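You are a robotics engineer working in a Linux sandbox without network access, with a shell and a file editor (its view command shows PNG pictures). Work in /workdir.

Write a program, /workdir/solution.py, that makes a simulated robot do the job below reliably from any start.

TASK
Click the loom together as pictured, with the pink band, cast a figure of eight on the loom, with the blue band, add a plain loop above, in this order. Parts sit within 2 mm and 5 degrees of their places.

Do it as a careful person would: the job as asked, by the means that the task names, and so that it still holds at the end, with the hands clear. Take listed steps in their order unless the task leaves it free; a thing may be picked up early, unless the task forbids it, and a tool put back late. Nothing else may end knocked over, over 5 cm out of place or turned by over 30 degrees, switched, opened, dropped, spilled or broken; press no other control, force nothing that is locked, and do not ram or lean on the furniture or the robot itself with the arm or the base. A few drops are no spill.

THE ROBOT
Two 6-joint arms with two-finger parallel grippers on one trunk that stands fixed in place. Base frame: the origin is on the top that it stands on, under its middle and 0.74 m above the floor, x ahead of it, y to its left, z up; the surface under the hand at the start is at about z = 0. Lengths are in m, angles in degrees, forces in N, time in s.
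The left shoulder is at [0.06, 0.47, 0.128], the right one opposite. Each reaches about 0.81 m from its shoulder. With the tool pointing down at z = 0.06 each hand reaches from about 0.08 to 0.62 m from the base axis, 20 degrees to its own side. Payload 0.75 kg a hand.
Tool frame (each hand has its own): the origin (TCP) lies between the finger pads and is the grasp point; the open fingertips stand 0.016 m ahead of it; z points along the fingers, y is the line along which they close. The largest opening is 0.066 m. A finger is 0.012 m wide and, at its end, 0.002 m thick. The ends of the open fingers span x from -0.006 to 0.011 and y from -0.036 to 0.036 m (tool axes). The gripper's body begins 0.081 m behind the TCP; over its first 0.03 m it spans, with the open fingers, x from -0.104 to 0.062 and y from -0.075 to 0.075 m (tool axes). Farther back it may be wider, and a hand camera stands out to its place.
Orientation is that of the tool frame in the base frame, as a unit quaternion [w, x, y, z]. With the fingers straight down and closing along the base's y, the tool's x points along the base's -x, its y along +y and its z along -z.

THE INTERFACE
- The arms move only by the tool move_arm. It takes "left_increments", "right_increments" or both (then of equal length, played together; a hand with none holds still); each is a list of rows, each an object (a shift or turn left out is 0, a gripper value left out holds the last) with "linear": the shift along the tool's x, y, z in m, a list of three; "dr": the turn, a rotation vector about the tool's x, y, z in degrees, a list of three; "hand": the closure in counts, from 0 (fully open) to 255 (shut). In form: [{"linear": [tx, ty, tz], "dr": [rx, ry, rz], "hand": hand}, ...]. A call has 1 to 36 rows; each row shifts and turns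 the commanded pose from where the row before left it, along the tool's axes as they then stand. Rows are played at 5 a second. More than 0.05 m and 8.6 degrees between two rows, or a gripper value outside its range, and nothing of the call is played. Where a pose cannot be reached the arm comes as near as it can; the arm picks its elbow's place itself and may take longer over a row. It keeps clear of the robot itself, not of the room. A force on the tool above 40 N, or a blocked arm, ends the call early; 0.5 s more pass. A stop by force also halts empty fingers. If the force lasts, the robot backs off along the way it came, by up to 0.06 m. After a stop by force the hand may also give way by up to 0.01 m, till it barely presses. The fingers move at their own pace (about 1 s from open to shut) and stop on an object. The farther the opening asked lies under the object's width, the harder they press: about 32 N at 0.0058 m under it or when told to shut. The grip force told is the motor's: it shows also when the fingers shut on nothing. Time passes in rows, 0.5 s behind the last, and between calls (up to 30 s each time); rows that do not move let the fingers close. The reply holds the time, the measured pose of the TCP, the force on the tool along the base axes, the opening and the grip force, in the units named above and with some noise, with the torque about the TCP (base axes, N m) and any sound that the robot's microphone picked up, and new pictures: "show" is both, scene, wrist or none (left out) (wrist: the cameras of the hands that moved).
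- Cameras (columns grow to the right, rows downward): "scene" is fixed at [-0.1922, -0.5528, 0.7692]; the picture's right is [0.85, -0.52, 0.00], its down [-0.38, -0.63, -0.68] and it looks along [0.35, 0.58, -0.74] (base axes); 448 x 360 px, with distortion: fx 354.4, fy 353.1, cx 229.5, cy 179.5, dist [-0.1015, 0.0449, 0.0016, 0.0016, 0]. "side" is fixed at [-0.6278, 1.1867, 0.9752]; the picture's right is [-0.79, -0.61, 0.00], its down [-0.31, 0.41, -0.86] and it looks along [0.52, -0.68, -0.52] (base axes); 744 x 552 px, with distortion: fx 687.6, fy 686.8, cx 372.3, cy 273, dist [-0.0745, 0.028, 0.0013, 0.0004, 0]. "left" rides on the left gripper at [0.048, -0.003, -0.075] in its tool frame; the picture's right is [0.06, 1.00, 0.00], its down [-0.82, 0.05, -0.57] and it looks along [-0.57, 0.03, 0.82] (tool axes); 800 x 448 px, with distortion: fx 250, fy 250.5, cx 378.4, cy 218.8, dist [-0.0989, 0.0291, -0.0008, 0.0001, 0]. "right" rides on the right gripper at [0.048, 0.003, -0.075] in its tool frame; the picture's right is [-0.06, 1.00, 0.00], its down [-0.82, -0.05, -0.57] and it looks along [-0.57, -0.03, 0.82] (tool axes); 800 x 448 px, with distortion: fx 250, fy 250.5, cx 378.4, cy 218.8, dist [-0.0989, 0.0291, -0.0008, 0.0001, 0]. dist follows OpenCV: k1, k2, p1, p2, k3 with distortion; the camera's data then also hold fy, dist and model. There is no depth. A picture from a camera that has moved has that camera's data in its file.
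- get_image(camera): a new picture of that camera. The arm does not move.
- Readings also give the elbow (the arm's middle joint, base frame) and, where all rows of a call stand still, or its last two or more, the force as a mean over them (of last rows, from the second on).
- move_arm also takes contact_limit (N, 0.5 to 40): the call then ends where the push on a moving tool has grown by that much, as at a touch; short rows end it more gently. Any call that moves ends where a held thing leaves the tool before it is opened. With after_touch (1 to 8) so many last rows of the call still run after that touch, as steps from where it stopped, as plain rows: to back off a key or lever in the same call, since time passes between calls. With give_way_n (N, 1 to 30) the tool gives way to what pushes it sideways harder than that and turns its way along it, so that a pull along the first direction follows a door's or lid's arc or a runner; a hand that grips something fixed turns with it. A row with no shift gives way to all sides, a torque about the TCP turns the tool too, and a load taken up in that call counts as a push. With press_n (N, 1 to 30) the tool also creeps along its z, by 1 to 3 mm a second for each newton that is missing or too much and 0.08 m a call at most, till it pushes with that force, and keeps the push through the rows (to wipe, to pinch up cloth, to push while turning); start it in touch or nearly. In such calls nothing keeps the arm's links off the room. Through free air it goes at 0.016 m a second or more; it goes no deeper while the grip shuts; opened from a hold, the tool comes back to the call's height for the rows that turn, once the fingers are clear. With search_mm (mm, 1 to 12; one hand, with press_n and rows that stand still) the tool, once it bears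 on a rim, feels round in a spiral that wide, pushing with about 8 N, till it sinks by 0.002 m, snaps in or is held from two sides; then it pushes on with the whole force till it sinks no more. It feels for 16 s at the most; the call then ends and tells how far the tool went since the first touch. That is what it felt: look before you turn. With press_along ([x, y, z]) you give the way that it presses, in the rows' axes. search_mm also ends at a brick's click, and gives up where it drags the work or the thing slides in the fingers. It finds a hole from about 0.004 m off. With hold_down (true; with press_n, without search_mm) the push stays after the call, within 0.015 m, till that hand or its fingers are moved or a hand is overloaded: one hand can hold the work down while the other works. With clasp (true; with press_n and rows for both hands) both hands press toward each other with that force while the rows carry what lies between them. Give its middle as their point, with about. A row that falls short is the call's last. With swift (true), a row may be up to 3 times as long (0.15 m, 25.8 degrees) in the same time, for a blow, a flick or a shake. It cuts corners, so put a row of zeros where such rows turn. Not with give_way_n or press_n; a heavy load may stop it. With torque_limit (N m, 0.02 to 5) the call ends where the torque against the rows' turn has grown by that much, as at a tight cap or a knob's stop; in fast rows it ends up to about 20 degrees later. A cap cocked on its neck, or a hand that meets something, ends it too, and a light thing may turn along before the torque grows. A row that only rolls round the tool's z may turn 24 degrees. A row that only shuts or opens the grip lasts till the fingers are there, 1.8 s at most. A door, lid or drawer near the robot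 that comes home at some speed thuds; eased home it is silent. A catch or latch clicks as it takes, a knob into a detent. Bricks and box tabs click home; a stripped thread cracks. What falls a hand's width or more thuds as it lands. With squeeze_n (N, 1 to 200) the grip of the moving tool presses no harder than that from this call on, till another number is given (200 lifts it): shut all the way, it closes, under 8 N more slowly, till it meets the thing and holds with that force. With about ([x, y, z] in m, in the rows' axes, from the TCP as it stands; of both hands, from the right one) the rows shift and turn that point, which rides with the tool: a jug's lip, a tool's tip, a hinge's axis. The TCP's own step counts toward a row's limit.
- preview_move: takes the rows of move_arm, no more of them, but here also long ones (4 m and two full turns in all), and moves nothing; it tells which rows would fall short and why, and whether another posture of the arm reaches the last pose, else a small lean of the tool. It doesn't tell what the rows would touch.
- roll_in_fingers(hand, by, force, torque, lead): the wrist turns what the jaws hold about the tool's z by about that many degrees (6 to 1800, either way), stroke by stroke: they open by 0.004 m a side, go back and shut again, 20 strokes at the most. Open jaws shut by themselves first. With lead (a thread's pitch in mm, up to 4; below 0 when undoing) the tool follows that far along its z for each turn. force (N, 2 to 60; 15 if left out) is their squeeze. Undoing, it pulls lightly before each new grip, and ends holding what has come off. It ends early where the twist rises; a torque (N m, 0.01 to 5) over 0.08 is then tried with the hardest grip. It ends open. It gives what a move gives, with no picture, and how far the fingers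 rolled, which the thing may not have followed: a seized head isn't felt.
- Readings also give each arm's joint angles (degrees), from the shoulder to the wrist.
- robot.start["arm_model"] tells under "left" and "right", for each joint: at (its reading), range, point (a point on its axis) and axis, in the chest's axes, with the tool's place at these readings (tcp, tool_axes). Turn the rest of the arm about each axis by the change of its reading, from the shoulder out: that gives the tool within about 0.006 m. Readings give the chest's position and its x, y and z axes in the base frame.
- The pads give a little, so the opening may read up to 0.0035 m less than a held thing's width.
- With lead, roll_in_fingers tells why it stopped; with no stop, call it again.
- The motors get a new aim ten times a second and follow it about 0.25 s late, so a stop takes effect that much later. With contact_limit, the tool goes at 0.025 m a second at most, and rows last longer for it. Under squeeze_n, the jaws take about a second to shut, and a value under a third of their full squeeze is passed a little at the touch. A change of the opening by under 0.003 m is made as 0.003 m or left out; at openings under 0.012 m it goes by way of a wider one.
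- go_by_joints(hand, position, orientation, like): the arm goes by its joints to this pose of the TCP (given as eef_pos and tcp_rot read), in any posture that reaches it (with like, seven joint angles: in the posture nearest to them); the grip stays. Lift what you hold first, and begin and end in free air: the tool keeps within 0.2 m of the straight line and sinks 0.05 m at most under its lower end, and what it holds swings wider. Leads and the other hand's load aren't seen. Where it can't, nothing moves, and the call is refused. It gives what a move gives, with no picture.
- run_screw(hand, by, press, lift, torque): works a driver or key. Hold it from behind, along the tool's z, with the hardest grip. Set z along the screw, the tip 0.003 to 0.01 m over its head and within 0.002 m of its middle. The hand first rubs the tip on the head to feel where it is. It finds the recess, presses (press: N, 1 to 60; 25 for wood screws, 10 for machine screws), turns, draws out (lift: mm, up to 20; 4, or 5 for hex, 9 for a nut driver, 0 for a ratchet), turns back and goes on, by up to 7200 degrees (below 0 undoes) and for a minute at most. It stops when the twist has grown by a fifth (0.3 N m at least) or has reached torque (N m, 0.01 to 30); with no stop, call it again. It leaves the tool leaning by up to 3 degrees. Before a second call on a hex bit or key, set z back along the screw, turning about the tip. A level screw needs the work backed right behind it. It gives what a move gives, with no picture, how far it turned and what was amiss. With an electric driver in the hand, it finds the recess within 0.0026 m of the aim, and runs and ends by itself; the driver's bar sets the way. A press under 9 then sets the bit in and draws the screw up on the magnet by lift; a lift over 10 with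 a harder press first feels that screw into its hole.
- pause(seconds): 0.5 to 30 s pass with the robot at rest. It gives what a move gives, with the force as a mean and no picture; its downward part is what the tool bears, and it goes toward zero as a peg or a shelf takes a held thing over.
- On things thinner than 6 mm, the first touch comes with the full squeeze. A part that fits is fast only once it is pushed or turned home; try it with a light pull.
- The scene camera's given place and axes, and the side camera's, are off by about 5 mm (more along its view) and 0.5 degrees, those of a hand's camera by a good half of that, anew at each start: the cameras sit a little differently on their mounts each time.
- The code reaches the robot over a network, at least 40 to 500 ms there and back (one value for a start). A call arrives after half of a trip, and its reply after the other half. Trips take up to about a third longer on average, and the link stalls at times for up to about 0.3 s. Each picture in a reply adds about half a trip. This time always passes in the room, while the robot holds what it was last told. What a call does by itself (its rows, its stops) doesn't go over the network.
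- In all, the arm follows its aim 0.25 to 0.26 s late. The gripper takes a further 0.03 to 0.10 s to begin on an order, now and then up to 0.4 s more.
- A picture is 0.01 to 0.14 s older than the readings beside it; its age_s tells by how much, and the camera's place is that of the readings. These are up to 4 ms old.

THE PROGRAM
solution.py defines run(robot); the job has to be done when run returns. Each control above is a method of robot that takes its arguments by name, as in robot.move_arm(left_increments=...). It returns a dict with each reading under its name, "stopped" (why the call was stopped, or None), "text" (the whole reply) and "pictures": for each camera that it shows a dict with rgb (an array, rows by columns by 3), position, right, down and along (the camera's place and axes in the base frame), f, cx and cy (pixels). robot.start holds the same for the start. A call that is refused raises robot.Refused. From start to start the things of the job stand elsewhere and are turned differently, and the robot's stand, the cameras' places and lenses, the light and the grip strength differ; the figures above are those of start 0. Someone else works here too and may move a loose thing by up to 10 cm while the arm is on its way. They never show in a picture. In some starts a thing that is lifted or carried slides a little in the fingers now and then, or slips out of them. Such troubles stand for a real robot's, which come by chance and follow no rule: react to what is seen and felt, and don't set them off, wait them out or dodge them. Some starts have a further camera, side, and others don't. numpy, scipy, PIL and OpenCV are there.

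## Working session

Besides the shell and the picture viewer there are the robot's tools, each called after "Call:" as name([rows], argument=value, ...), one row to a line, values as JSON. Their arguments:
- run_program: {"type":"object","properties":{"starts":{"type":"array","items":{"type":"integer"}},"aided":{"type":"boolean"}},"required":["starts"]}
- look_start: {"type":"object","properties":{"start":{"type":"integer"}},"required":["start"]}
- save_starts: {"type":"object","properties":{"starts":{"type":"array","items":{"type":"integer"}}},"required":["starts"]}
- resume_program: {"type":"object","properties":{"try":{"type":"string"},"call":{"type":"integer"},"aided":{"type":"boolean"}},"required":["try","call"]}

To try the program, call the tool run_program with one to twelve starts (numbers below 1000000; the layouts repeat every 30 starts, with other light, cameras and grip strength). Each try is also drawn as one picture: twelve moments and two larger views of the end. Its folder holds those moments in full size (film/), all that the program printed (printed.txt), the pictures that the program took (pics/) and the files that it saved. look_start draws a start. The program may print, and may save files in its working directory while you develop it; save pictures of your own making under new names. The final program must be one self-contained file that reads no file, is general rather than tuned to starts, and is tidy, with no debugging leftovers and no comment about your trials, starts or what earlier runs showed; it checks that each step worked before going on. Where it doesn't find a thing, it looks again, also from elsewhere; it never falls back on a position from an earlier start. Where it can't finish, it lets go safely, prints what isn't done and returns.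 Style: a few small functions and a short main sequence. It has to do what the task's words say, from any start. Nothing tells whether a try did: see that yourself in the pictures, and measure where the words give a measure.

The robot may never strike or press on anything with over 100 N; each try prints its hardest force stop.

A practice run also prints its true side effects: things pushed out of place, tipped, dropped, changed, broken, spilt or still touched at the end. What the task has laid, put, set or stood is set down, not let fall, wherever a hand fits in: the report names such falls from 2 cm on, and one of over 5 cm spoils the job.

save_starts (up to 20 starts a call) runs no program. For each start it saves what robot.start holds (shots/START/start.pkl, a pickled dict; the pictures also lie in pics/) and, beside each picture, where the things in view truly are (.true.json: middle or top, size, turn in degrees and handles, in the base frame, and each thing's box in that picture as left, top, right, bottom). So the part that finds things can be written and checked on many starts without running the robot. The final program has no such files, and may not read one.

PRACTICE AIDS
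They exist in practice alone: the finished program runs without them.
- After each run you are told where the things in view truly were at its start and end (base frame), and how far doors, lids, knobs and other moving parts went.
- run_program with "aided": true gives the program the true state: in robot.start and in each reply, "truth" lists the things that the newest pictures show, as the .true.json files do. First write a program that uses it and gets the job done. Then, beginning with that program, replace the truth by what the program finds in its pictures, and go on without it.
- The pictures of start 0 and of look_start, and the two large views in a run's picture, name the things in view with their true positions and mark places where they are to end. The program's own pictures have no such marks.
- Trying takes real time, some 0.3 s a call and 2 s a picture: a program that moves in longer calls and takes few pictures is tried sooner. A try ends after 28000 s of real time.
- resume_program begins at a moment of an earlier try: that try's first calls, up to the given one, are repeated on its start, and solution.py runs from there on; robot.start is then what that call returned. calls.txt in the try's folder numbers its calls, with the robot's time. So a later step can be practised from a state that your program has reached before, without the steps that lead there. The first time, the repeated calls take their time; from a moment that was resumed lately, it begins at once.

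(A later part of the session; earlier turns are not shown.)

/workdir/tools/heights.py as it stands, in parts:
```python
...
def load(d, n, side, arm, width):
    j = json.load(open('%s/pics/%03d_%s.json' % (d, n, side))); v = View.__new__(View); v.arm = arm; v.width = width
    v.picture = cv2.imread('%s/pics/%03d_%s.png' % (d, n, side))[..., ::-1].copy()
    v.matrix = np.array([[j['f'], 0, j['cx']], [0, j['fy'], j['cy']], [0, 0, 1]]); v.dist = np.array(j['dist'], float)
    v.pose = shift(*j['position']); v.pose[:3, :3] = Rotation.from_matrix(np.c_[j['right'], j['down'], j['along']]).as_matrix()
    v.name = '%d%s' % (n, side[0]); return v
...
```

```bash
cd /workdir; cat src/40_scene.py; cat src/50_handling.py src/70_main.py
```

```text
# ---------------------------------------------------------------- the table

MAP_STEP = 0.002
MAP_X, MAP_Y = np.arange(-0.24, 0.6, MAP_STEP), np.arange(-0.7, 0.7, MAP_STEP)
MAP = np.stack(np.meshgrid(MAP_X, MAP_Y, [0.0], indexing='ij'), -1)[:, :, 0]
# The robot's own feet, shoulders and mast, as upright cylinders: x, y to both sides, radius, height.
FIXTURES = [(0.06, 0.47, 0.105, 0.04), (-0.08, 0.47, 0.09, 0.09), (0.06, 0.47, 0.06, 0.2),
            (0.0, 0.0, 0.057, 0.085), (-0.025, 0.0, 0.03, 1.0), (-0.065, 0.0, 0.03, 1.0), (-0.105, 0.0, 0.03, 1.0)]
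# From the board's middle: the free table to each side, the band stand ahead, and the seats along the board.
TABLE_HALF, STAND = 0.68, 0.11
SEATS = (0.09, 0.03, -0.03, -0.09)
# The board, its seats and the band stand, as boxes: the place from the board's middle, and a top corner (mm).
FITTINGS = ([(0, 0, (43, 141, 12)), (0, 0, (12, 163, 6))] + [(0, y, (25, 10, 14)) for y in SEATS]
            + [(STAND, 0, corner) for corner in ((14, 52, 15), (13, 73, 6), (3, 36, 25))])
# For the left hand: where it waits, where it turns on long ways, and from where it looks the table over (x, y, tilt).
PARK, HUB = (0.27, 0.47, 0.24), (0.24, 0.25, 0.18)
SURVEY = [(0.3, 0.4, -15), (0.3, 0.14, -15), (0.24, 0.3, 0), (0.2, 0.14, 0), (0.08, 0.2, 0), (-0.03, 0.22, 10)]


def mapped(views, measure, height=0.0, cells=MAP):
    """For each cell of the table map, the mean of measure(view) over the views that show it, the nearest first."""
    total, weights = np.zeros(cells.shape[:2]), np.full(cells.shape[:2], 1e-9)
    for view in views:
        pixels = view.project(cells + [0, 0, height])
        weight = sample(view.free, pixels) / norm(cells - view.pose[:3, 3], axis=-1) ** 4
        total += weight * sample(np.float32(measure(view)), pixels)
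        weights += weight
    return total / weights


def shows_table(view):
    colours = cv2.blur(view.rgb, (3, 3))
    blue, magenta = view.tints(colours)
    return (abs(blue) < 0.075) & (abs(magenta) < 0.05) & (colours.mean(-1) > 60)


def shows_board(view):
    colours = cv2.blur(view.rgb, (3, 3))
    blue, magenta = view.tints(colours)
    return (blue > 0.3) & (abs(magenta) < 0.15) & (colours.mean(-1) > 55)


def on_map(values, points):
    return ndimage.map_coordinates(values, ((points[:, :2] - MAP[0, 0, :2]) / MAP_STEP).T, order=0, mode='nearest')


def enter_solid(heights, corners):
    """Enter the solid between these corners in a map of heights."""
    cells = np.int32(((corners[:, 1::-1] - MAP[0, 0, 1::-1]) / MAP_STEP).round())
    inside = cv2.fillConvexPoly(np.zeros(heights.shape, np.uint8), cv2.convexHull(cells), 1) > 0
    heights[inside] = np.maximum(heights[inside], corners[:, 2].max())


def open_table(views):
    """The cells of the map where these pictures show bare table, or small things on it."""
    return ndimage.minimum_filter(ndimage.maximum_filter(mapped(views, shows_table) > 0.7, 21), 21)


def upright_at(place, arm):
    """The tool pointing down at a place on this arm's side."""
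    return shift(*np.multiply(place, [1, arm.sign, 1])) @ DOWN


class Scene:
    """What is known of the table: the board's pose, bare places and how high things stand."""

    def __init__(self, robot):
        self.robot = robot
        self.arms = [Arm(robot, 'left'), Arm(robot, 'right')]
        self.board = self.casting = None
        self.fixed = self.heights = np.zeros(MAP.shape[:2])
        self.table = np.zeros(MAP.shape[:2], bool)
        self.loose, self.seated, self.failed = [], [], []
        self.sides = -0.62, 0.62

    def travel(self, arm, goal, **options):
        """Take the hand through free air by the lowest way that clears everything, taking new aim near its end."""
        if not arm.reaches(goal, -1):
            raise Trouble('a place is out of reach')
        last = arm.solve(goal)
        hub = np.r_[arm.solve(upright_at(HUB, arm))[:5], (arm.joints[5] + last[5]) / 2]
        routes = [[last]]
        for middle, height in product(([], [hub]), (0.055, 0.07, 0.085, 0.105, 0.13, 0.18)):
            up, down = (arm.solve(arm.lifted(pose, height - pose[2, 3])) for pose in (arm.pose, goal))
            routes.append([up, *middle, down, last])
        hull = np.r_[HAND_HULL, finger_points(arm.width), finger_points(options.get('opening', 0)), arm.load]
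        heights = ndimage.maximum_filter(self.heights, 15)

        def cost(route):
            way = way_through([arm.joints, *route])
            beside, above = (np.array([self.clearance(arm, joints, hull, tops) for joints in way]) / MM
                             for tops in (heights, self.heights))
            risk = (np.clip(20 - beside, 0, 30) ** 2 + 10 * np.clip(-above, 0, 30) ** 2).sum()
            return risk + len(way) + 0.5 * max(arm.pose_at(joints)[2, 3] for joints in way) / MM

        routes.sort(key=cost)
        way = way_through([arm.joints, *next(filter(arm.may_go, routes), routes[0])])
        TRACE.append(('travel', SPY.n, [round(self.clearance(arm, joints, hull, heights) / MM) for joints in way], round(max(arm.pose_at(joints)[2, 3] for joints in way) / MM)))  #DBG
        if len(way) > 7:
            arm.follow(way_through([arm.joints, *way[:-4]]), **options)
            way, options = way_through([arm.joints, *way[-4:]]), {}
        arm.follow(way, **options)
        TRACE.append(('arrived', SPY.n, (arm.pose - goal)[:3, 3] / MM))  #DBG
        if norm((arm.pose - goal)[:3, 3]) > 0.025:
            raise Trouble('the %s arm did not get where it should' % arm.side)

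    def park(self, arm):
        """Take an arm out of the way; tells whether it had to move."""
        arm.tweak = np.eye(4)
        away = norm((arm.pose - upright_at(PARK, arm))[:3, 3]) > 0.03
        if away:
            self.travel(arm, upright_at(PARK, arm))
        return away

    def make_way(self, arm):
        return self.park(self.arms[arm.sign > 0])

    def survey(self, arm):
        """Pictures of this arm's half of the table."""
        views = []
        for x, y, tilt in SURVEY:
            self.travel(arm, flat(x, y * arm.sign, 0, 0.21) @ turn('y', tilt) @ DOWN, opening=FULL_OPEN)
            views.append(arm.look())
        return views

    def map_heights(self, views):
        """Map what does not move; behind any wide edge past the band stand, something is taken to rise like a card."""
        def shows_flat(view):
            return ndimage.minimum_filter(shows_table(view), 3) | (purple(view.rgb) > 0.1)

        ahead, aside, _ = np.moveaxis(carry(inv(self.board), MAP), -1, 0)
        edges = mapped(views, shows_flat) < 0.6
        behind = np.maximum.accumulate(edges & (ahead > STAND + 0.04 * (abs(aside) < 0.1)) | (ahead > 0.25))
        hidden = ndimage.binary_opening(ndimage.maximum_filter(behind, (1, 9)), np.ones((1, 90)))
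        ramp = np.minimum(2 * np.cumsum(hidden, 0) * MAP_STEP + 0.012 * hidden, 0.27)
        self.fixed = ndimage.maximum_filter(ramp, (3, 29))
        self.sides = [side * max(TABLE_HALF + side * self.board[1, 3], 0.62) for side in (-1, 1)]
        outside = (MAP_Y < max(self.sides[0], MAP_Y[1])) | (MAP_Y > min(self.sides[1], MAP_Y[-2]))
        self.fixed[-1] = self.fixed[:, outside] = 1
        self.table = open_table(views)
        for x, y, corner in FITTINGS:
            enter_solid(self.fixed, carry(self.board @ shift(x, y), mirrored([corner])))
        for x, y, radius, top in FIXTURES:
            self.fixed[np.hypot(MAP[..., 0] - x, abs(MAP[..., 1]) - y) < radius] = top
        self.map_parts()

    def map_parts(self, without=None):
        self.heights = self.fixed.copy()
        for part in self.loose + self.seated:
            if part is not without:
                enter_solid(self.heights, carry(part.pose, part.hull))

    def parts(self, kind):
        return [part for part in self.loose + self.seated if isinstance(part, kind)]

    def near_board(self, points):
        """Whether a part with its middle at these points could lie on the board, or lean on it."""
        return (abs(carry(inv(self.board), points)[..., :2]) < BOARD_HALF + 0.04).all(-1)

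    def height_at(self, points):
        return on_map(self.heights, points)

    def clearance(self, arm, joints, hull=HAND_HULL, heights=None):
        """By how much the hand clears everything on the table, and the elbow the table's sides."""
        points, elbow = carry(arm.pose_at(joints), hull), arm.elbow(joints)[1]
        below = on_map(self.heights if heights is None else heights, points)
        return min((points[:, 2] - below).min(), elbow - self.sides[0], self.sides[1] - elbow)

    def allows(self, arm, pose, room=0.012, margin=3.0):
        """Whether the hand can take a pose, unless things went wrong there twice."""
        failures = sum(norm((pose - place)[:3] * [0.1, 0.1, 0.1, 1]) < 0.05
                       for hand, place in self.failed if hand is arm)
        return failures < 2 and arm.reaches(pose, margin) and self.clearance(arm, arm.solve(pose)) > room

    def permits(self, arm, poses):
        """Whether the robot's own guard lets the tool take these poses, one after the other."""
        approach = [upright_at(HUB, arm), arm.lifted(poses[0], 0.13 - poses[0][2, 3])]
        stops = [arm.solve(pose) for pose in approach + poses]
        return arm.may_go(stops) or self.make_way(arm) and arm.may_go(stops)

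    def viewpoint(self, arm, eyes, sights):
        """A pose of the tool with its camera at one of these places, from which it sees all these points."""
        def will_do(pose):
            return (arm.sees(pose, sights).all() and self.allows(arm, pose, 0.035, 4)
                    and self.clearance(arm, arm.solve(pose), finger_points(FULL_OPEN)) > 0.025)

        def candidates():
            for eye, tilt in product(eyes, (0, 20, -20, 40)):
                poses = [flat(*eye[:2], yaw, eye[2]) @ turn('y', tilt) @ DOWN @ shift(*-arm.mount[:3, 3])
                         for yaw in range(0, 360, 20)]
                yield from sorted(filter(will_do, poses), key=lambda pose: norm(arm.solve(pose) - arm.joints))[:1]

        for pose in islice(candidates(), 6):
            if self.permits(arm, [pose]):
                return pose
        raise Trouble('a place cannot be looked at')

    def views_across(self, place, distance, corner, first=None):
        """Slanting pictures of a level rectangle (corner in mm) from both its sides, by any hand that can take them."""
        top, views = 25 * self.near_board(place[:3, 3]), []
        sights = carry(place, mirrored([(*corner, 0), (0, 0, 0), (0, corner[1], top), (corner[0] / 2, corner[1], top)]))
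        for side in (1, -1):
            eyes = [carry(place @ turn('z', yaw) @ turn('x', side * slant), [0, 0, distance * far])
                    for slant, far in ((45, 1), (35, 1.2), (20, 1.2)) for yaw in (0, 25, -25)]
            for arm in sorted(self.arms, key=lambda arm: norm(arm.shoulder - place[:3, 3]) * (arm is not first)):
                with suppress(Trouble):
                    pose = self.viewpoint(arm, eyes, sights)
                    self.make_way(arm)
                    self.travel(arm, pose, opening=FULL_OPEN)
                    views.append(arm.look())
                    break
        return views

    def find_board(self, views):
        """A first guess of the board's pose: the blue-grey patch of its size."""
        blue = mapped(views, shows_board, BOARD_TOP) > 0.4
        labels, count = ndimage.label(ndimage.binary_opening(ndimage.binary_closing(blue, iterations=4), iterations=6))
        guesses = []
        for label in range(1, count + 1):
            centre, size, angle = cv2.minAreaRect(np.float32(MAP[labels == label][:, :2] / MM))
            miss = norm(np.sort(size) * MM - 2 * BOARD_HALF)
            guesses.append((miss, *np.array(centre) * MM, wrap(2 * (angle + 90 * (size[0] > size[1]))) / 2))
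        if not guesses or min(guesses)[0] > 0.12:
            return None
        return flat(*min(guesses)[1:])

    def board_views(self, arm, count=8):
        """Pictures of the board from postures that differ as much as they can."""
        poses = [self.board @ flat(0, aside * arm.sign, yaw, height) @ turn('y', tilt) @ DOWN @ shift(-back)
                 for aside in (0.03, 0.1, 0.17, 0.24) for yaw in range(0, 360, 45)
                 for tilt, height, back in ((0, 0.07, 0.02), (0, 0.13, 0.03), (30, 0.09, 0.03), (-20, 0.09, 0.0))]
        poses = [pose for pose in poses if self.allows(arm, pose, 0.04, 6)]
        rim = carry(self.board, [[*BOARD_HALF * [x, y], 0] for x in (-1, 1) for y in (-1, -0.5, 0, 0.5, 1)])
        poses = [pose for pose in poses if arm.sees(pose, rim).sum() > 6]
        joints = np.array([arm.solve(pose) for pose in poses]).reshape(-1, 6)
        if len(poses) < 4:
            raise Trouble('the board cannot be seen from enough sides')
        chosen = [int(abs(joints[:, 5]).argmin())]
        while len(chosen) < min(count, len(poses)):
            apart = norm((joints[:, None] - joints[chosen]) * [2, 1, 1, 1, 1, 0.4], axis=-1)
            chosen.append(int(apart.min(1).argmax()))
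        views = []
        for index in sorted(chosen, key=lambda i: joints[i, 5]):
            self.travel(arm, poses[index])
            views.append(arm.look())
        return views

    def calibrate(self, views):
        """Fit joint offsets, camera mounts and the board's pose to pictures of the board and of the fingers."""
        mounts, board = [arm.mount for arm in self.arms], self.board
        doubt = np.r_[np.tile([2.5] * 6 + [2, 3, 4, 0.3, 0.3, 0.3] + [4, 2, 0.7, 0.2, 0.25, 0.01], 2), 30, 30, 10]

        def adopt(x):
            for arm, mount, part in zip(self.arms, mounts, (x[:18], x[18:36])):
                arm.offsets, arm.mount = part[:6], mount @ nudge(part[6:12])
                arm.stand = shift(*arm.shoulder) @ nudge(part[12:]) @ shift(*-arm.shoulder)
            self.board = board @ nudge([x[36], x[37], 0, 0, 0, x[38]])

        def camera(view):
            return inv(self.board) @ view.arm.pose_at(view.joints) @ view.arm.mount

        def weigh(information, noise):
            return np.linalg.cholesky(inv(inv(information + 1e-6 * np.eye(6)) + np.diag(np.square(noise)))).T

        def misses(x):
            adopt(x)
            return np.concatenate([x / doubt] + [weight @ step_between(seen, view.arm.mount if own else camera(view))
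                                                 for view, own, seen, weight in sights])

        fingers = []
        for view in views:
            seen, information, count = fit_fingers(view, view.arm.mount)
            if count > 50:
                fingers.append((view, True, seen, weigh(information, [0.6] * 3 + [0.1] * 3)))
        x = np.zeros(39)
        for spread, reaches in ((15, (60, 35, 20, 10, 5, 3)), (5, (20, 10, 5, 3)), (2, (8, 4, 3))):
            sights = list(fingers)
            for view in views:
                seen, information, count = fit_board(view, camera(view), [spread] * 3 + [spread / 3] * 3, reaches)
< truncated lines 281-363 >
...grip.pose)[2] > 45]
    ends.sort(key=lambda end: -ease(end[0], end[2] @ end[1].pose))
    for arm, grip, seat in finishes(part.pose, bend):
        if permitted(arm, grip, part.pose) and permitted(arm, grip, seat):
            return 1, (arm, grip, seat)
    ends = [end for end in ends if permitted(*end)]
    first = list(islice((hold for hold in holds(scene, part, part.pose, bend) if permitted(*hold, part.pose)), 6))
    if not first:
        return None
    stands = list(islice((place for place in places(np.eye(4)) if any(finishes(place, later))), 300))
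    for move in islice(moves(first, stands), 20):
        if permitted(*move):
            return 2, move
    for rest in sorted(part.rests, key=upright, reverse=True) if stands else []:
        for move in islice(moves(first, places(rest)), 300):
            second = list(islice(holds(scene, part, move[2], later), 6))
            if any(moves(second, stands[::3])) and permitted(*move):
                return 3, move
    return None


def ease(arm, tool):
    """How comfortable a pose is: the arm not stretched and the wrist not wound up."""
    joints = arm.solve(tool)
    return min(joints[2], 70) - abs(joints[5]) / 30


def choose_move(scene, kind, seats):
    """The loose part of a kind that is fewest moves from these seats, their number and the first of them; or None.

    A part that has fallen on the board comes first.
    """
    loose = [part for part in scene.loose if isinstance(part, kind)]
    for parts, bend in product(([part for part in loose if part.raised], loose), (45, 35, 20)):
        plans = []
        for part in parts:
            found = plan(scene, part, seats, bend)
            plans += [(part, *found)] if found else []
            if found and found[0] == 1:
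                break
        if plans:
            return min(plans, key=lambda entry: entry[1])
    return None


# ---------------------------------------------------------------- handling

def rise(arm, height=0.03):
    goal = arm.lifted(arm.pose, height)
    for _ in range(3):
        if arm.pose[2, 3] < goal[2, 3] - 0.005:
            arm.move(goal, stride=0.012)


def descend(arm, tool):
    """Bring the open fingers down to a pose from over it."""
    arm.move(shift(z=0.014) @ tool)
    arm.settle(shift(z=0.014) @ tool, 1.5, 3.0, 3)
    for _ in range(3):
        arm.move(shift(z=0.006) @ tool, stride=0.004)
        n = len(TRACE)  #DBG
        arm.land(tool, 0.7)
        miss = (arm.pose - tool)[:3, 3] / MM
        say('  down', sum(t[0] == 'land' for t in TRACE[n:]), miss, step_between(tool, arm.pose)[3:], arm.force)  #DBG
        if -1.5 < miss[2] < 2.5 and norm(miss[:2]) < 1.5:
            break
    arm.relax()


def locate(scene, arm, part, grip):
    """Bring the hand over a part and find its pose again; where it shows faintly from there, look across it."""
    scene.travel(arm, over(part.pose @ grip.pose), opening=grip.opening)
    pose = part.fit(arm.look(), part.pose, part.doubt())
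    say('  located', VIEWS[-1].name, VIEWS[-1].count, None if pose is None else step_between(part.pose, pose))  #DBG
    if pose is not None:
        return pose
    scene.map_parts()
    views = scene.views_across(flat(*part.middle[:2], yaw_of(part.pose)), 0.165, part.hull[:, :2].max(0) / MM + 8, arm)
    poses = [pose for pose in (part.fit(view, part.pose, part.doubt()) for view in views) if pose is not None]
    say('  across', [(v.name, float(v.count)) for v in views], [step_between(part.pose, pose)[:3] for pose in poses])  #DBG
    if not poses:
        raise Trouble('a %s was not where it had been' % part.name)
    pose = poses[0] @ nudge(step_between(poses[0], poses[-1]) / 2)
    scene.make_way(arm)
    scene.map_parts(without=part)
    scene.travel(arm, over(pose @ grip.pose), opening=grip.opening)
    return pose


def pick(scene, arm, part, grip):
    """Grip a part and lift it; gives its pose in the tool's frame."""
    part.pose = locate(scene, arm, part, grip)
    descend(arm, part.pose @ grip.pose)
    arm.grip(0, grip.squeeze)
    say('  gripped', arm.width, step_between(part.pose @ grip.pose, arm.pose), arm.force)  #DBG
    if abs(arm.width - grip.width) > 0.0035:
        let_go(arm, grip.opening)
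        raise Trouble('a %s was missed' % part.name)
    held = inv(arm.pose) @ part.pose
    held[1, 3] = inv(grip.pose)[1, 3]
    arm.load = carry(held, part.hull)
    rise(arm, 0.025)
    return held


def let_go(arm, opening):
    """Open the fingers and lift them; one that sticks on something may stop them, or shove the hand aside."""
    start = arm.pose
    try:
        arm.grip(opening)
    except Trouble:
        arm.grip(opening)
    arm.load = NOTHING
    say('  opened', (arm.pose - start)[:3, 3] / MM, arm.force)  #DBG
    if norm((arm.pose - start)[:2, 3]) > 2 * MM:
        arm.move(shift(z=4 * MM) @ start)
        say('  back', (arm.pose - start)[:3, 3] / MM, arm.force)  #DBG
    rise(arm)
    say('  risen', (arm.pose - start)[:3, 3] / MM)  #DBG


def measure_held(part, grip, view, held, doubt):
    """The pose in the tool's frame of the part in the fingers, where it may have slid; None if it hardly shows."""
    if view.width < grip.width - 0.004:
        raise Trouble('a %s slipped from the fingers' % part.name)
    for spread in (1, 4):
        pose = part.fit(view, view.arm.pose @ held, np.multiply(doubt, spread))
        say('  in hand', view.name, view.count, None if pose is None else step_between(view.arm.pose @ held, pose), view.arm.width)  #DBG
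        if pose is not None:
            return inv(view.arm.pose) @ pose
    return None


def set_down(arm, tool, opening):
    """Lower the hand onto a pose from over it, till its load rests on the table, and let go there."""
    arm.move(shift(z=0.007) @ tool, stride=0.008)
    arm.land(tool, 1.5, 2 * MM)
    say('  put', step_between(tool, arm.pose), arm.force)  #DBG
    if (arm.pose - tool)[2, 3] > 0.008 and arm.force[2] < TOUCH:
        raise Trouble('the %s arm did not get down to the table' % arm.side)
    miss = (arm.pose - tool)[:2, 3]
    arm.relax()
    let_go(arm, opening)
    return miss


def put_down(scene, arm, part, grip, held, goal):
    """Set the held part down on the table, where it is taken up in another way."""
    scene.travel(arm, shift(z=0.025) @ goal @ inv(held))
    seen = measure_held(part, grip, arm.look(), held, [1.0, 1.0, 1.0, 2, 2, 2])
    tool = goal @ inv(held if seen is None else seen)
    part.pose = shift(*set_down(arm, tool, grip.opening)) @ goal


def set_aside(scene, arm):
    """Set the hand's load down on the nearest open table, at the slant that it has."""
    slanted = turn('z', -yaw_of(arm.pose)) @ shift(*-arm.pose[:3, 3]) @ arm.pose
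    hull = carry(slanted, np.r_[arm.load, finger_points(arm.width + 0.012)[:54]])
    for place in free_places(scene, hull, arm.pose[:3, 3], arm.pose):
        tool = shift(z=-hull[:, 2].min()) @ place @ slanted
        if scene.allows(arm, tool, margin=4) and arm.solve(tool)[2] > 45 and scene.permits(arm, [tool]):
            scene.travel(arm, shift(z=0.025) @ tool)
            return set_down(arm, tool, arm.width + 0.012)
    raise Trouble('there is no room on the table')


def empty_hand(scene, arm):
    """Lift the hand clear and put down whatever it still holds, which may slip on the way."""
    for _ in range(4):
        with suppress(Trouble):
            rise(arm, 0.025)
            if len(arm.load) and arm.width > 0.0003:
                set_aside(scene, arm)
            arm.load = NOTHING
            return


def sight_board(scene, arm):
    """A picture, with the arm's calibration touched up so that it shows the board in its place."""
    view = arm.look()
    seen, _, count = fit_board(view, inv(scene.board) @ view.pose, [1.0] * 3 + [0.1] * 3, (8, 4, 3))
    if count > 60:
        arm.tweak = scene.board @ seen @ inv(view.pose) @ arm.tweak
        say('  tweak', count, (scene.board @ seen - view.pose)[:3, 3] / MM)  #DBG
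        view.pose = scene.board @ seen
    return view


def press(arm, floor):
    """Push ever harder until something snaps in; give up if the tool stays high over its floor or slides past it.

    A light push is kept at the end, so that the hand cannot pull the part out again.
    """
    with suppress(Trouble):
        for force in range(7, 38, 3):
            if arm.snapped or force > 13 and not -2 * MM < (arm.pose - floor)[2, 3] < 3 * MM:
                break
            arm.push(force)
            say('  push', force, (arm.pose - floor)[:3, 3] / MM, arm.force, arm.snapped)  #DBG
        for _ in range(5):
            if arm.force[2] > 7:
                arm.push(arm.force[2] / 2 + 1.5)
        say('  eased', (arm.pose - floor)[:3, 3] / MM, arm.force)  #DBG


def insert(scene, arm, part, grip, held, seat):
    """Line the held part up with its seat, lower it in and push, until it has snapped in or is down in it."""
    scene.travel(arm, shift(z=0.03) @ seat @ inv(held))
    for x, y in ((0, 0), (0, 0), (0, 0), (0.8, 0), (-0.8, 0), (0, 0.7), (0, -0.7), (0, 0)):
        arm.move(shift(z=part.lead_in + 0.006) @ seat @ inv(held), stride=0.008)
        view = sight_board(scene, arm)
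        held = measure_held(part, grip, view, held, [2, 0.7, 0.6, 0.5, 1, 1.5])
        if held is None:
            raise Trouble('a %s shifted in the fingers' % part.name)
        if part.backwards(view, arm.pose @ held):
            raise Backwards('a %s is the wrong way round' % part.name)
        aim = seat @ shift(x * MM, y * MM)
        n = len(TRACE)  #DBG
        arm.land(shift(z=part.lead_in) @ aim @ inv(held), 0.4, part.lead_in)
        say('  landed', sum(t[0] == 'land' for t in TRACE[n:]), step_between(seat, arm.pose @ held), arm.force)  #DBG
        if arm.snapped or norm(step_between(aim, arm.pose @ held)[:2]) < part.play:
            press(arm, aim @ inv(held))
            if arm.snapped or (arm.pose @ held - seat)[2, 3] < 1.5 * MM:
                return
    raise Trouble('a %s did not go into its seat' % part.name)


def thumb_in(arm, part):
    """Press a part that lies in its seat home with the fingertips, which stand aslant on its rims."""
    floors = [part.pose @ shift(*part.crown) @ reach_down(0, yaw) for yaw in (45, 135, 225, 315)]
    floor = min(floors, key=lambda pose: norm(arm.solve(pose) - arm.joints))
    arm.grip(part.crown_width)
    descend(arm, shift(z=1.5 * MM) @ floor)
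    press(arm, floor)
    rise(arm, 0.02)


def click_in(scene, arm, part, grip, held, seat):
    """Put the held part in its seat, anew if need be; it is in once it was heard to snap and is not seen elsewhere."""
    for _ in range(3):
        insert(scene, arm, part, grip, held, seat)
        let_go(arm, grip.opening)
        pose = part.fit(sight_board(scene, arm), seat, [1, 1, 1, 0.5, 0.5, 1])
        say('  seated', arm.snapped, VIEWS[-1].name, VIEWS[-1].count, None if pose is None else step_between(seat, pose))  #DBG
        part.pose, miss = seat, 0 if pose is None else norm(step_between(seat, pose)[:2])
        if not arm.snapped and pose is not None and miss < 1.5:
            thumb_in(arm, part)
        if arm.snapped and miss < 3:
            scene.loose.remove(part)
            scene.seated.append(part)
            return
        held = pick(scene, arm, part, grip)
    raise Trouble('a %s did not snap in' % part.name)


def recover(scene, arm, part, grip, trouble):
    """After a move has failed: note where, put down what the hand holds and find the part again."""
    scene.failed.append((arm, arm.pose))
    carried = len(arm.load)
    empty_hand(scene, arm)
    held = arm.pose @ inv(grip.pose) @ turn('z', 180 * isinstance(trouble, Backwards))
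    scene.loose.remove(part)
    scene.map_parts()
    search(scene, type(part), flat(*held[:2, 3], yaw_of(held)) if carried else part.pose)


def advance(scene, part, count, move):
    """Make the first of so many moves that take a part to its seat; tells whether it is in."""
    arm, grip, goal = move
    say(part.name, count, arm.side, part.pose[:2, 3] / MM, '->', goal[:2, 3] / MM, np.round(yaw_of(goal)), 'tilt', np.round(np.degrees(np.arccos(-(part.pose @ grip.pose)[2, 2]))), 'J3', arm.solve(part.pose @ grip.pose)[2].round(), SPY.n + BASE_CALL)  #DBG
    try:
        scene.map_parts()
        scene.make_way(arm)
        scene.map_parts(without=part)
        (click_in if count == 1 else put_down)(scene, arm, part, grip, pick(scene, arm, part, grip), goal)
    except Trouble as trouble:
        trouble_seen(scene, arm, trouble)  #DBG
        recover(scene, arm, part, grip, trouble)
    scene.map_parts()
    if part not in scene.seated: checkpoint(scene, 'put down')  #DBG
    return part in scene.seated


def fill_seat(scene, kind, seat):
    """Click a part of a kind into a seat; with none in reach, look for them all anew."""
    seats = [scene.board @ seat @ turn('z', yaw) for yaw in kind.ways]
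    for _ in range(14):
        choice = choose_move(scene, kind, seats)
        if choice is None:
            say('NO PLAN', [p.middle / MM for p in scene.loose if isinstance(p, kind)]); checkpoint(scene, 'no plan')  #DBG
            loose = [part for part in scene.loose if isinstance(part, kind)]
            scene.loose, scene.failed = [part for part in scene.loose if part not in loose], []
            scene.map_parts()
            search(scene, kind, loose[0].pose if loose else scene.board @ kind.rests[0])
            choice = choose_move(scene, kind, seats)
        if choice is None:
            raise Trouble('no %s is within reach' % kind.name)
        if advance(scene, *choice):
            return
    raise Trouble('no %s could be brought to its seat' % kind.name)


# ---------------------------------------------------------------- the job

JOB = ([('cross piece %d' % (n + 1), fill_seat, Cross, flat(0, y, 0, SEAT)) for n, y in enumerate(SEATS)]
       + [('peg bar %d' % (n + 1), fill_seat, Bar, flat(x, y, -90, SEAT))
          for n, (x, y) in enumerate(((ROW, 0.06), (ROW, -0.06), (-ROW, 0.06), (-ROW, -0.06)))]
       + [('the pink figure of eight', cast, PINK), ('the blue loop', cast, BLUE)])


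def run(robot):
    scene, left = Scene(robot), list(JOB)
    try:
        survey = scene.prepare()
        for kind in (Cross, Bar):
            if STATE: left = left[scene.done:]; break  #DBG
            search(scene, kind, scene.board @ kind.rests[0], survey)
        say('found', [(p.name[0], p.middle * 1e3) for p in scene.loose])  #DBG
        while left:
            scene.done = len(JOB) - len(left); checkpoint(scene, 'before ' + left[0][0])  #DBG
            _, step, *details = left[0]
            step(scene, *details)
            left.pop(0)
    except (Trouble, robot.Refused) as trouble:
        print('Stopped, as %s. Not done: %s.' % (trouble, ', '.join(name for name, *_ in left)))
    for arm in scene.arms[::-1]:
        with suppress(Trouble, robot.Refused):
            if len(arm.load):
                empty_hand(scene, arm)
            scene.park(arm)
```

View /workdir/runs/086_start167/film.png

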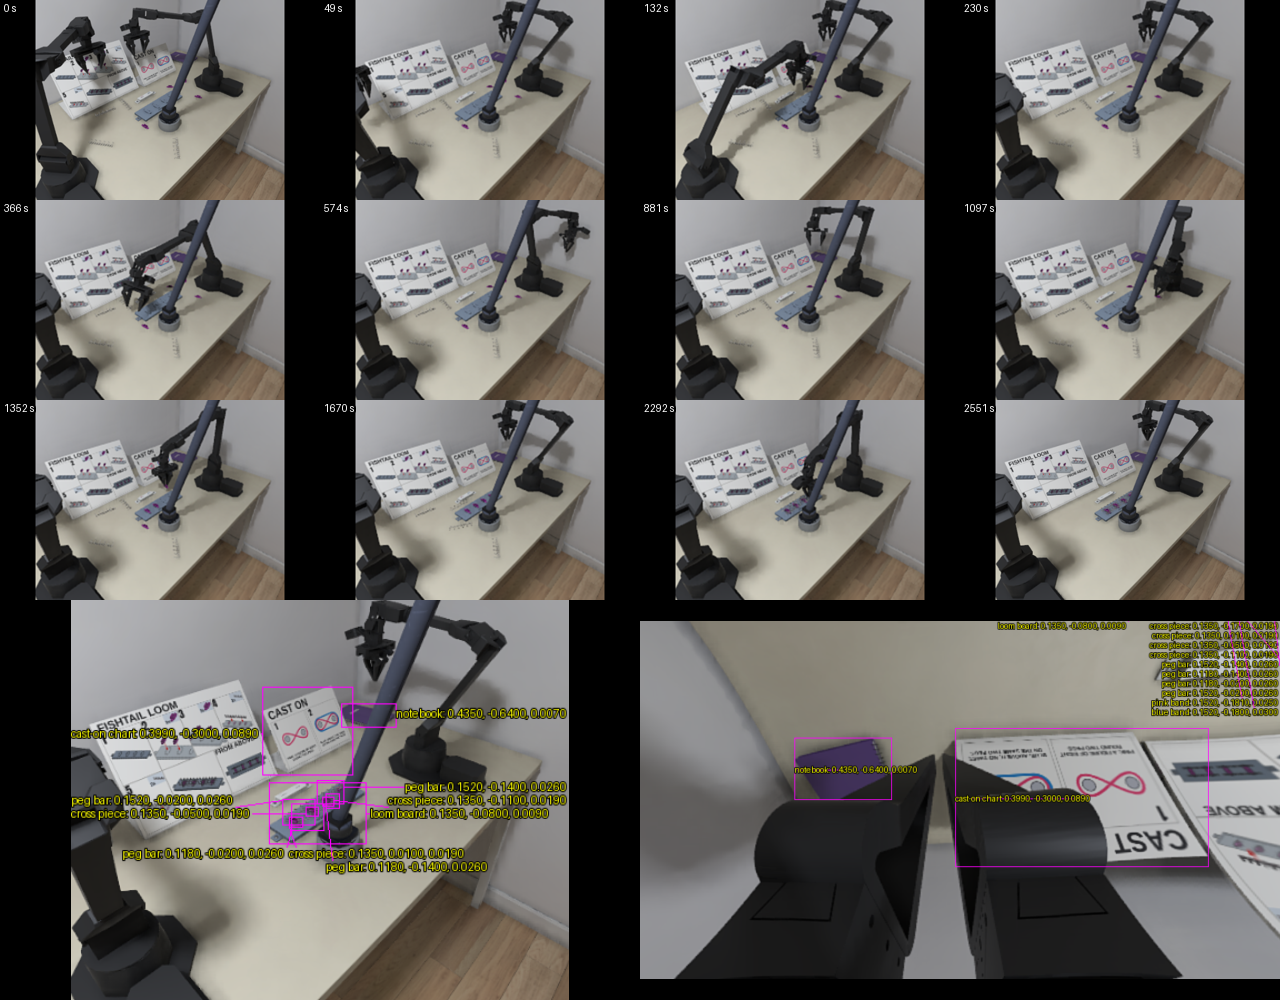

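```bash
cd /workdir; cat > /tmp/l167.py <<'E'
import pickle,numpy as np
L=pickle.load(open('runs/086_start167/log.pkl','rb'))
print(type(L), len(L) if hasattr(L,'__len__') else '')
if isinstance(L,dict):
    for k,v in L.items(): print(k,type(v),len(v) if hasattr(v,'__len__') else v)
else:
    print(L[0] if len(str(L[0]))<1500 else str(L[0])[:1500])
E
python /tmp/l167.py; sed -n 278,312p src/40_scene.py; sed -n 1,55p src/50_handling.py
```

```text
<class 'dict'> 5
trace <class 'list'> 1391
views <class 'list'> 172
calls <class 'list'> 1559
extra <class 'dict'> 3
truth <class 'list'> 0
            sights = list(fingers)
            for view in views:
                seen, information, count = fit_board(view, camera(view), [spread] * 3 + [spread / 3] * 3, reaches)
                if count > 60:
                    sights.append((view, False, seen, weigh(information, [0.3] * 3 + [0.09] * 3)))
            x = least_squares(misses, x, loss='soft_l1', max_nfev=12, x_scale=doubt).x
            adopt(x)
            cost = norm(misses(x)) ** 2 / 2  #DBG
        for view in views:
            view.pose = self.board @ camera(view)
        note_calibration(self, sights, views); say('calib', len(fingers), len(sights) - len(fingers), round(cost))  #DBG

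    def prepare(self):
        """Look the table over and calibrate both arms; gives the pictures of the table."""
        views = []
        for arm in self.arms:
            self.park(arm)
        for arm in self.arms:
            own = self.survey(arm)
            arm.table_tint = np.median(np.concatenate(
                [np.reshape([tint[:150:4, 200:600:4] for tint in view.tints()], (2, -1)) for view in own], 1), 1)
            views += own
            self.park(arm)
        self.board = self.find_board(views)
        if self.board is None:
            raise Trouble('the loom board was not found')
        self.map_heights(views)
        close = []
        for arm in self.arms:
            close += self.board_views(arm)
            self.park(arm)
        self.calibrate(views + close)
        self.map_heights(views)
        return views



# ---------------------------------------------------------------- planning

def over(tool):
    """The pose from which a part is looked at before it is gripped."""
    return shift(z=0.03) @ tool @ shift(-0.01)


def can_hold(scene, arm, grip, pose, bend):
    """Whether the hand fits round a part at this pose and can come and go, with its elbow bent at least so far."""
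    tool = pose @ grip.pose
    if not (arm.solve(tool)[2] > bend and all(scene.allows(arm, place) for place in (tool, over(tool)))):
        return False
    fingers = carry(tool, finger_points(grip.opening))
    return bool((scene.height_at(fingers) <= np.maximum(fingers[:, 2], 0)).all())


def holds(scene, part, pose, bend):
    return ((arm, grip) for grip in part.grips(pose) for arm in scene.arms if can_hold(scene, arm, grip, pose, bend))


def free_places(scene, hull, start, toward):
    """Level frames in which a hull is on the open table, those on the way from a point toward a pose first."""
    room = ndimage.distance_transform_edt(scene.table & (scene.heights == 0)) * MAP_STEP
    spots = MAP[::8, ::8][(room > 0.02)[::8, ::8] & (norm(MAP[::8, ::8], axis=-1) > 0.1)]
    spots = spots[np.argsort(norm(spots - start, axis=1) + 1.5 * norm(spots - toward[:3, 3], axis=1))][:500]
    yaws = sorted(range(0, 360, 30), key=lambda yaw: abs(wrap(yaw - yaw_of(toward))))
    places = (flat(x, y, yaw) for (x, y, _), yaw in product(spots, yaws))
    return (place for place in places if on_map(room, carry(place, hull)).min() > 0.015)


def plan(scene, part, seats, bend):
    """How many moves take the part to one of these seats, and the first move's arm, grip and goal; or None."""
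    def permitted(arm, grip, pose):
        return scene.permits(arm, [over(pose @ grip.pose), pose @ grip.pose])

    def places(rest):
        return (place @ rest for place in free_places(scene, carry(rest, part.hull), part.middle, seats[0]))

    def moves(options, goals):
        return ((arm, grip, goal) for goal in goals for arm, grip in options
                if (goal @ grip.pose)[2, 2] < -0.57 and can_hold(scene, arm, grip, goal, later))

    def finishes(pose, bend):
        return (end for end in ends if upright(pose) and can_hold(scene, *end[:2], pose, bend))

    scene.map_parts(without=part)
    later = max(bend, 35) + 2
    ends = [(arm, grip, seat) for seat, grip, arm in product(seats, part.home_grips, scene.arms)
            if scene.allows(arm, over(seat @ grip.pose)) and arm.solve(seat @ grip.pose)[2] > 45]
    ends.sort(key=lambda end: -ease(end[0], end[2] @ end[1].pose))
    for arm, grip, seat in finishes(part.pose, bend):
        if permitted(arm, grip, part.pose) and permitted(arm, grip, seat):
            return 1, (arm, grip, seat)
```

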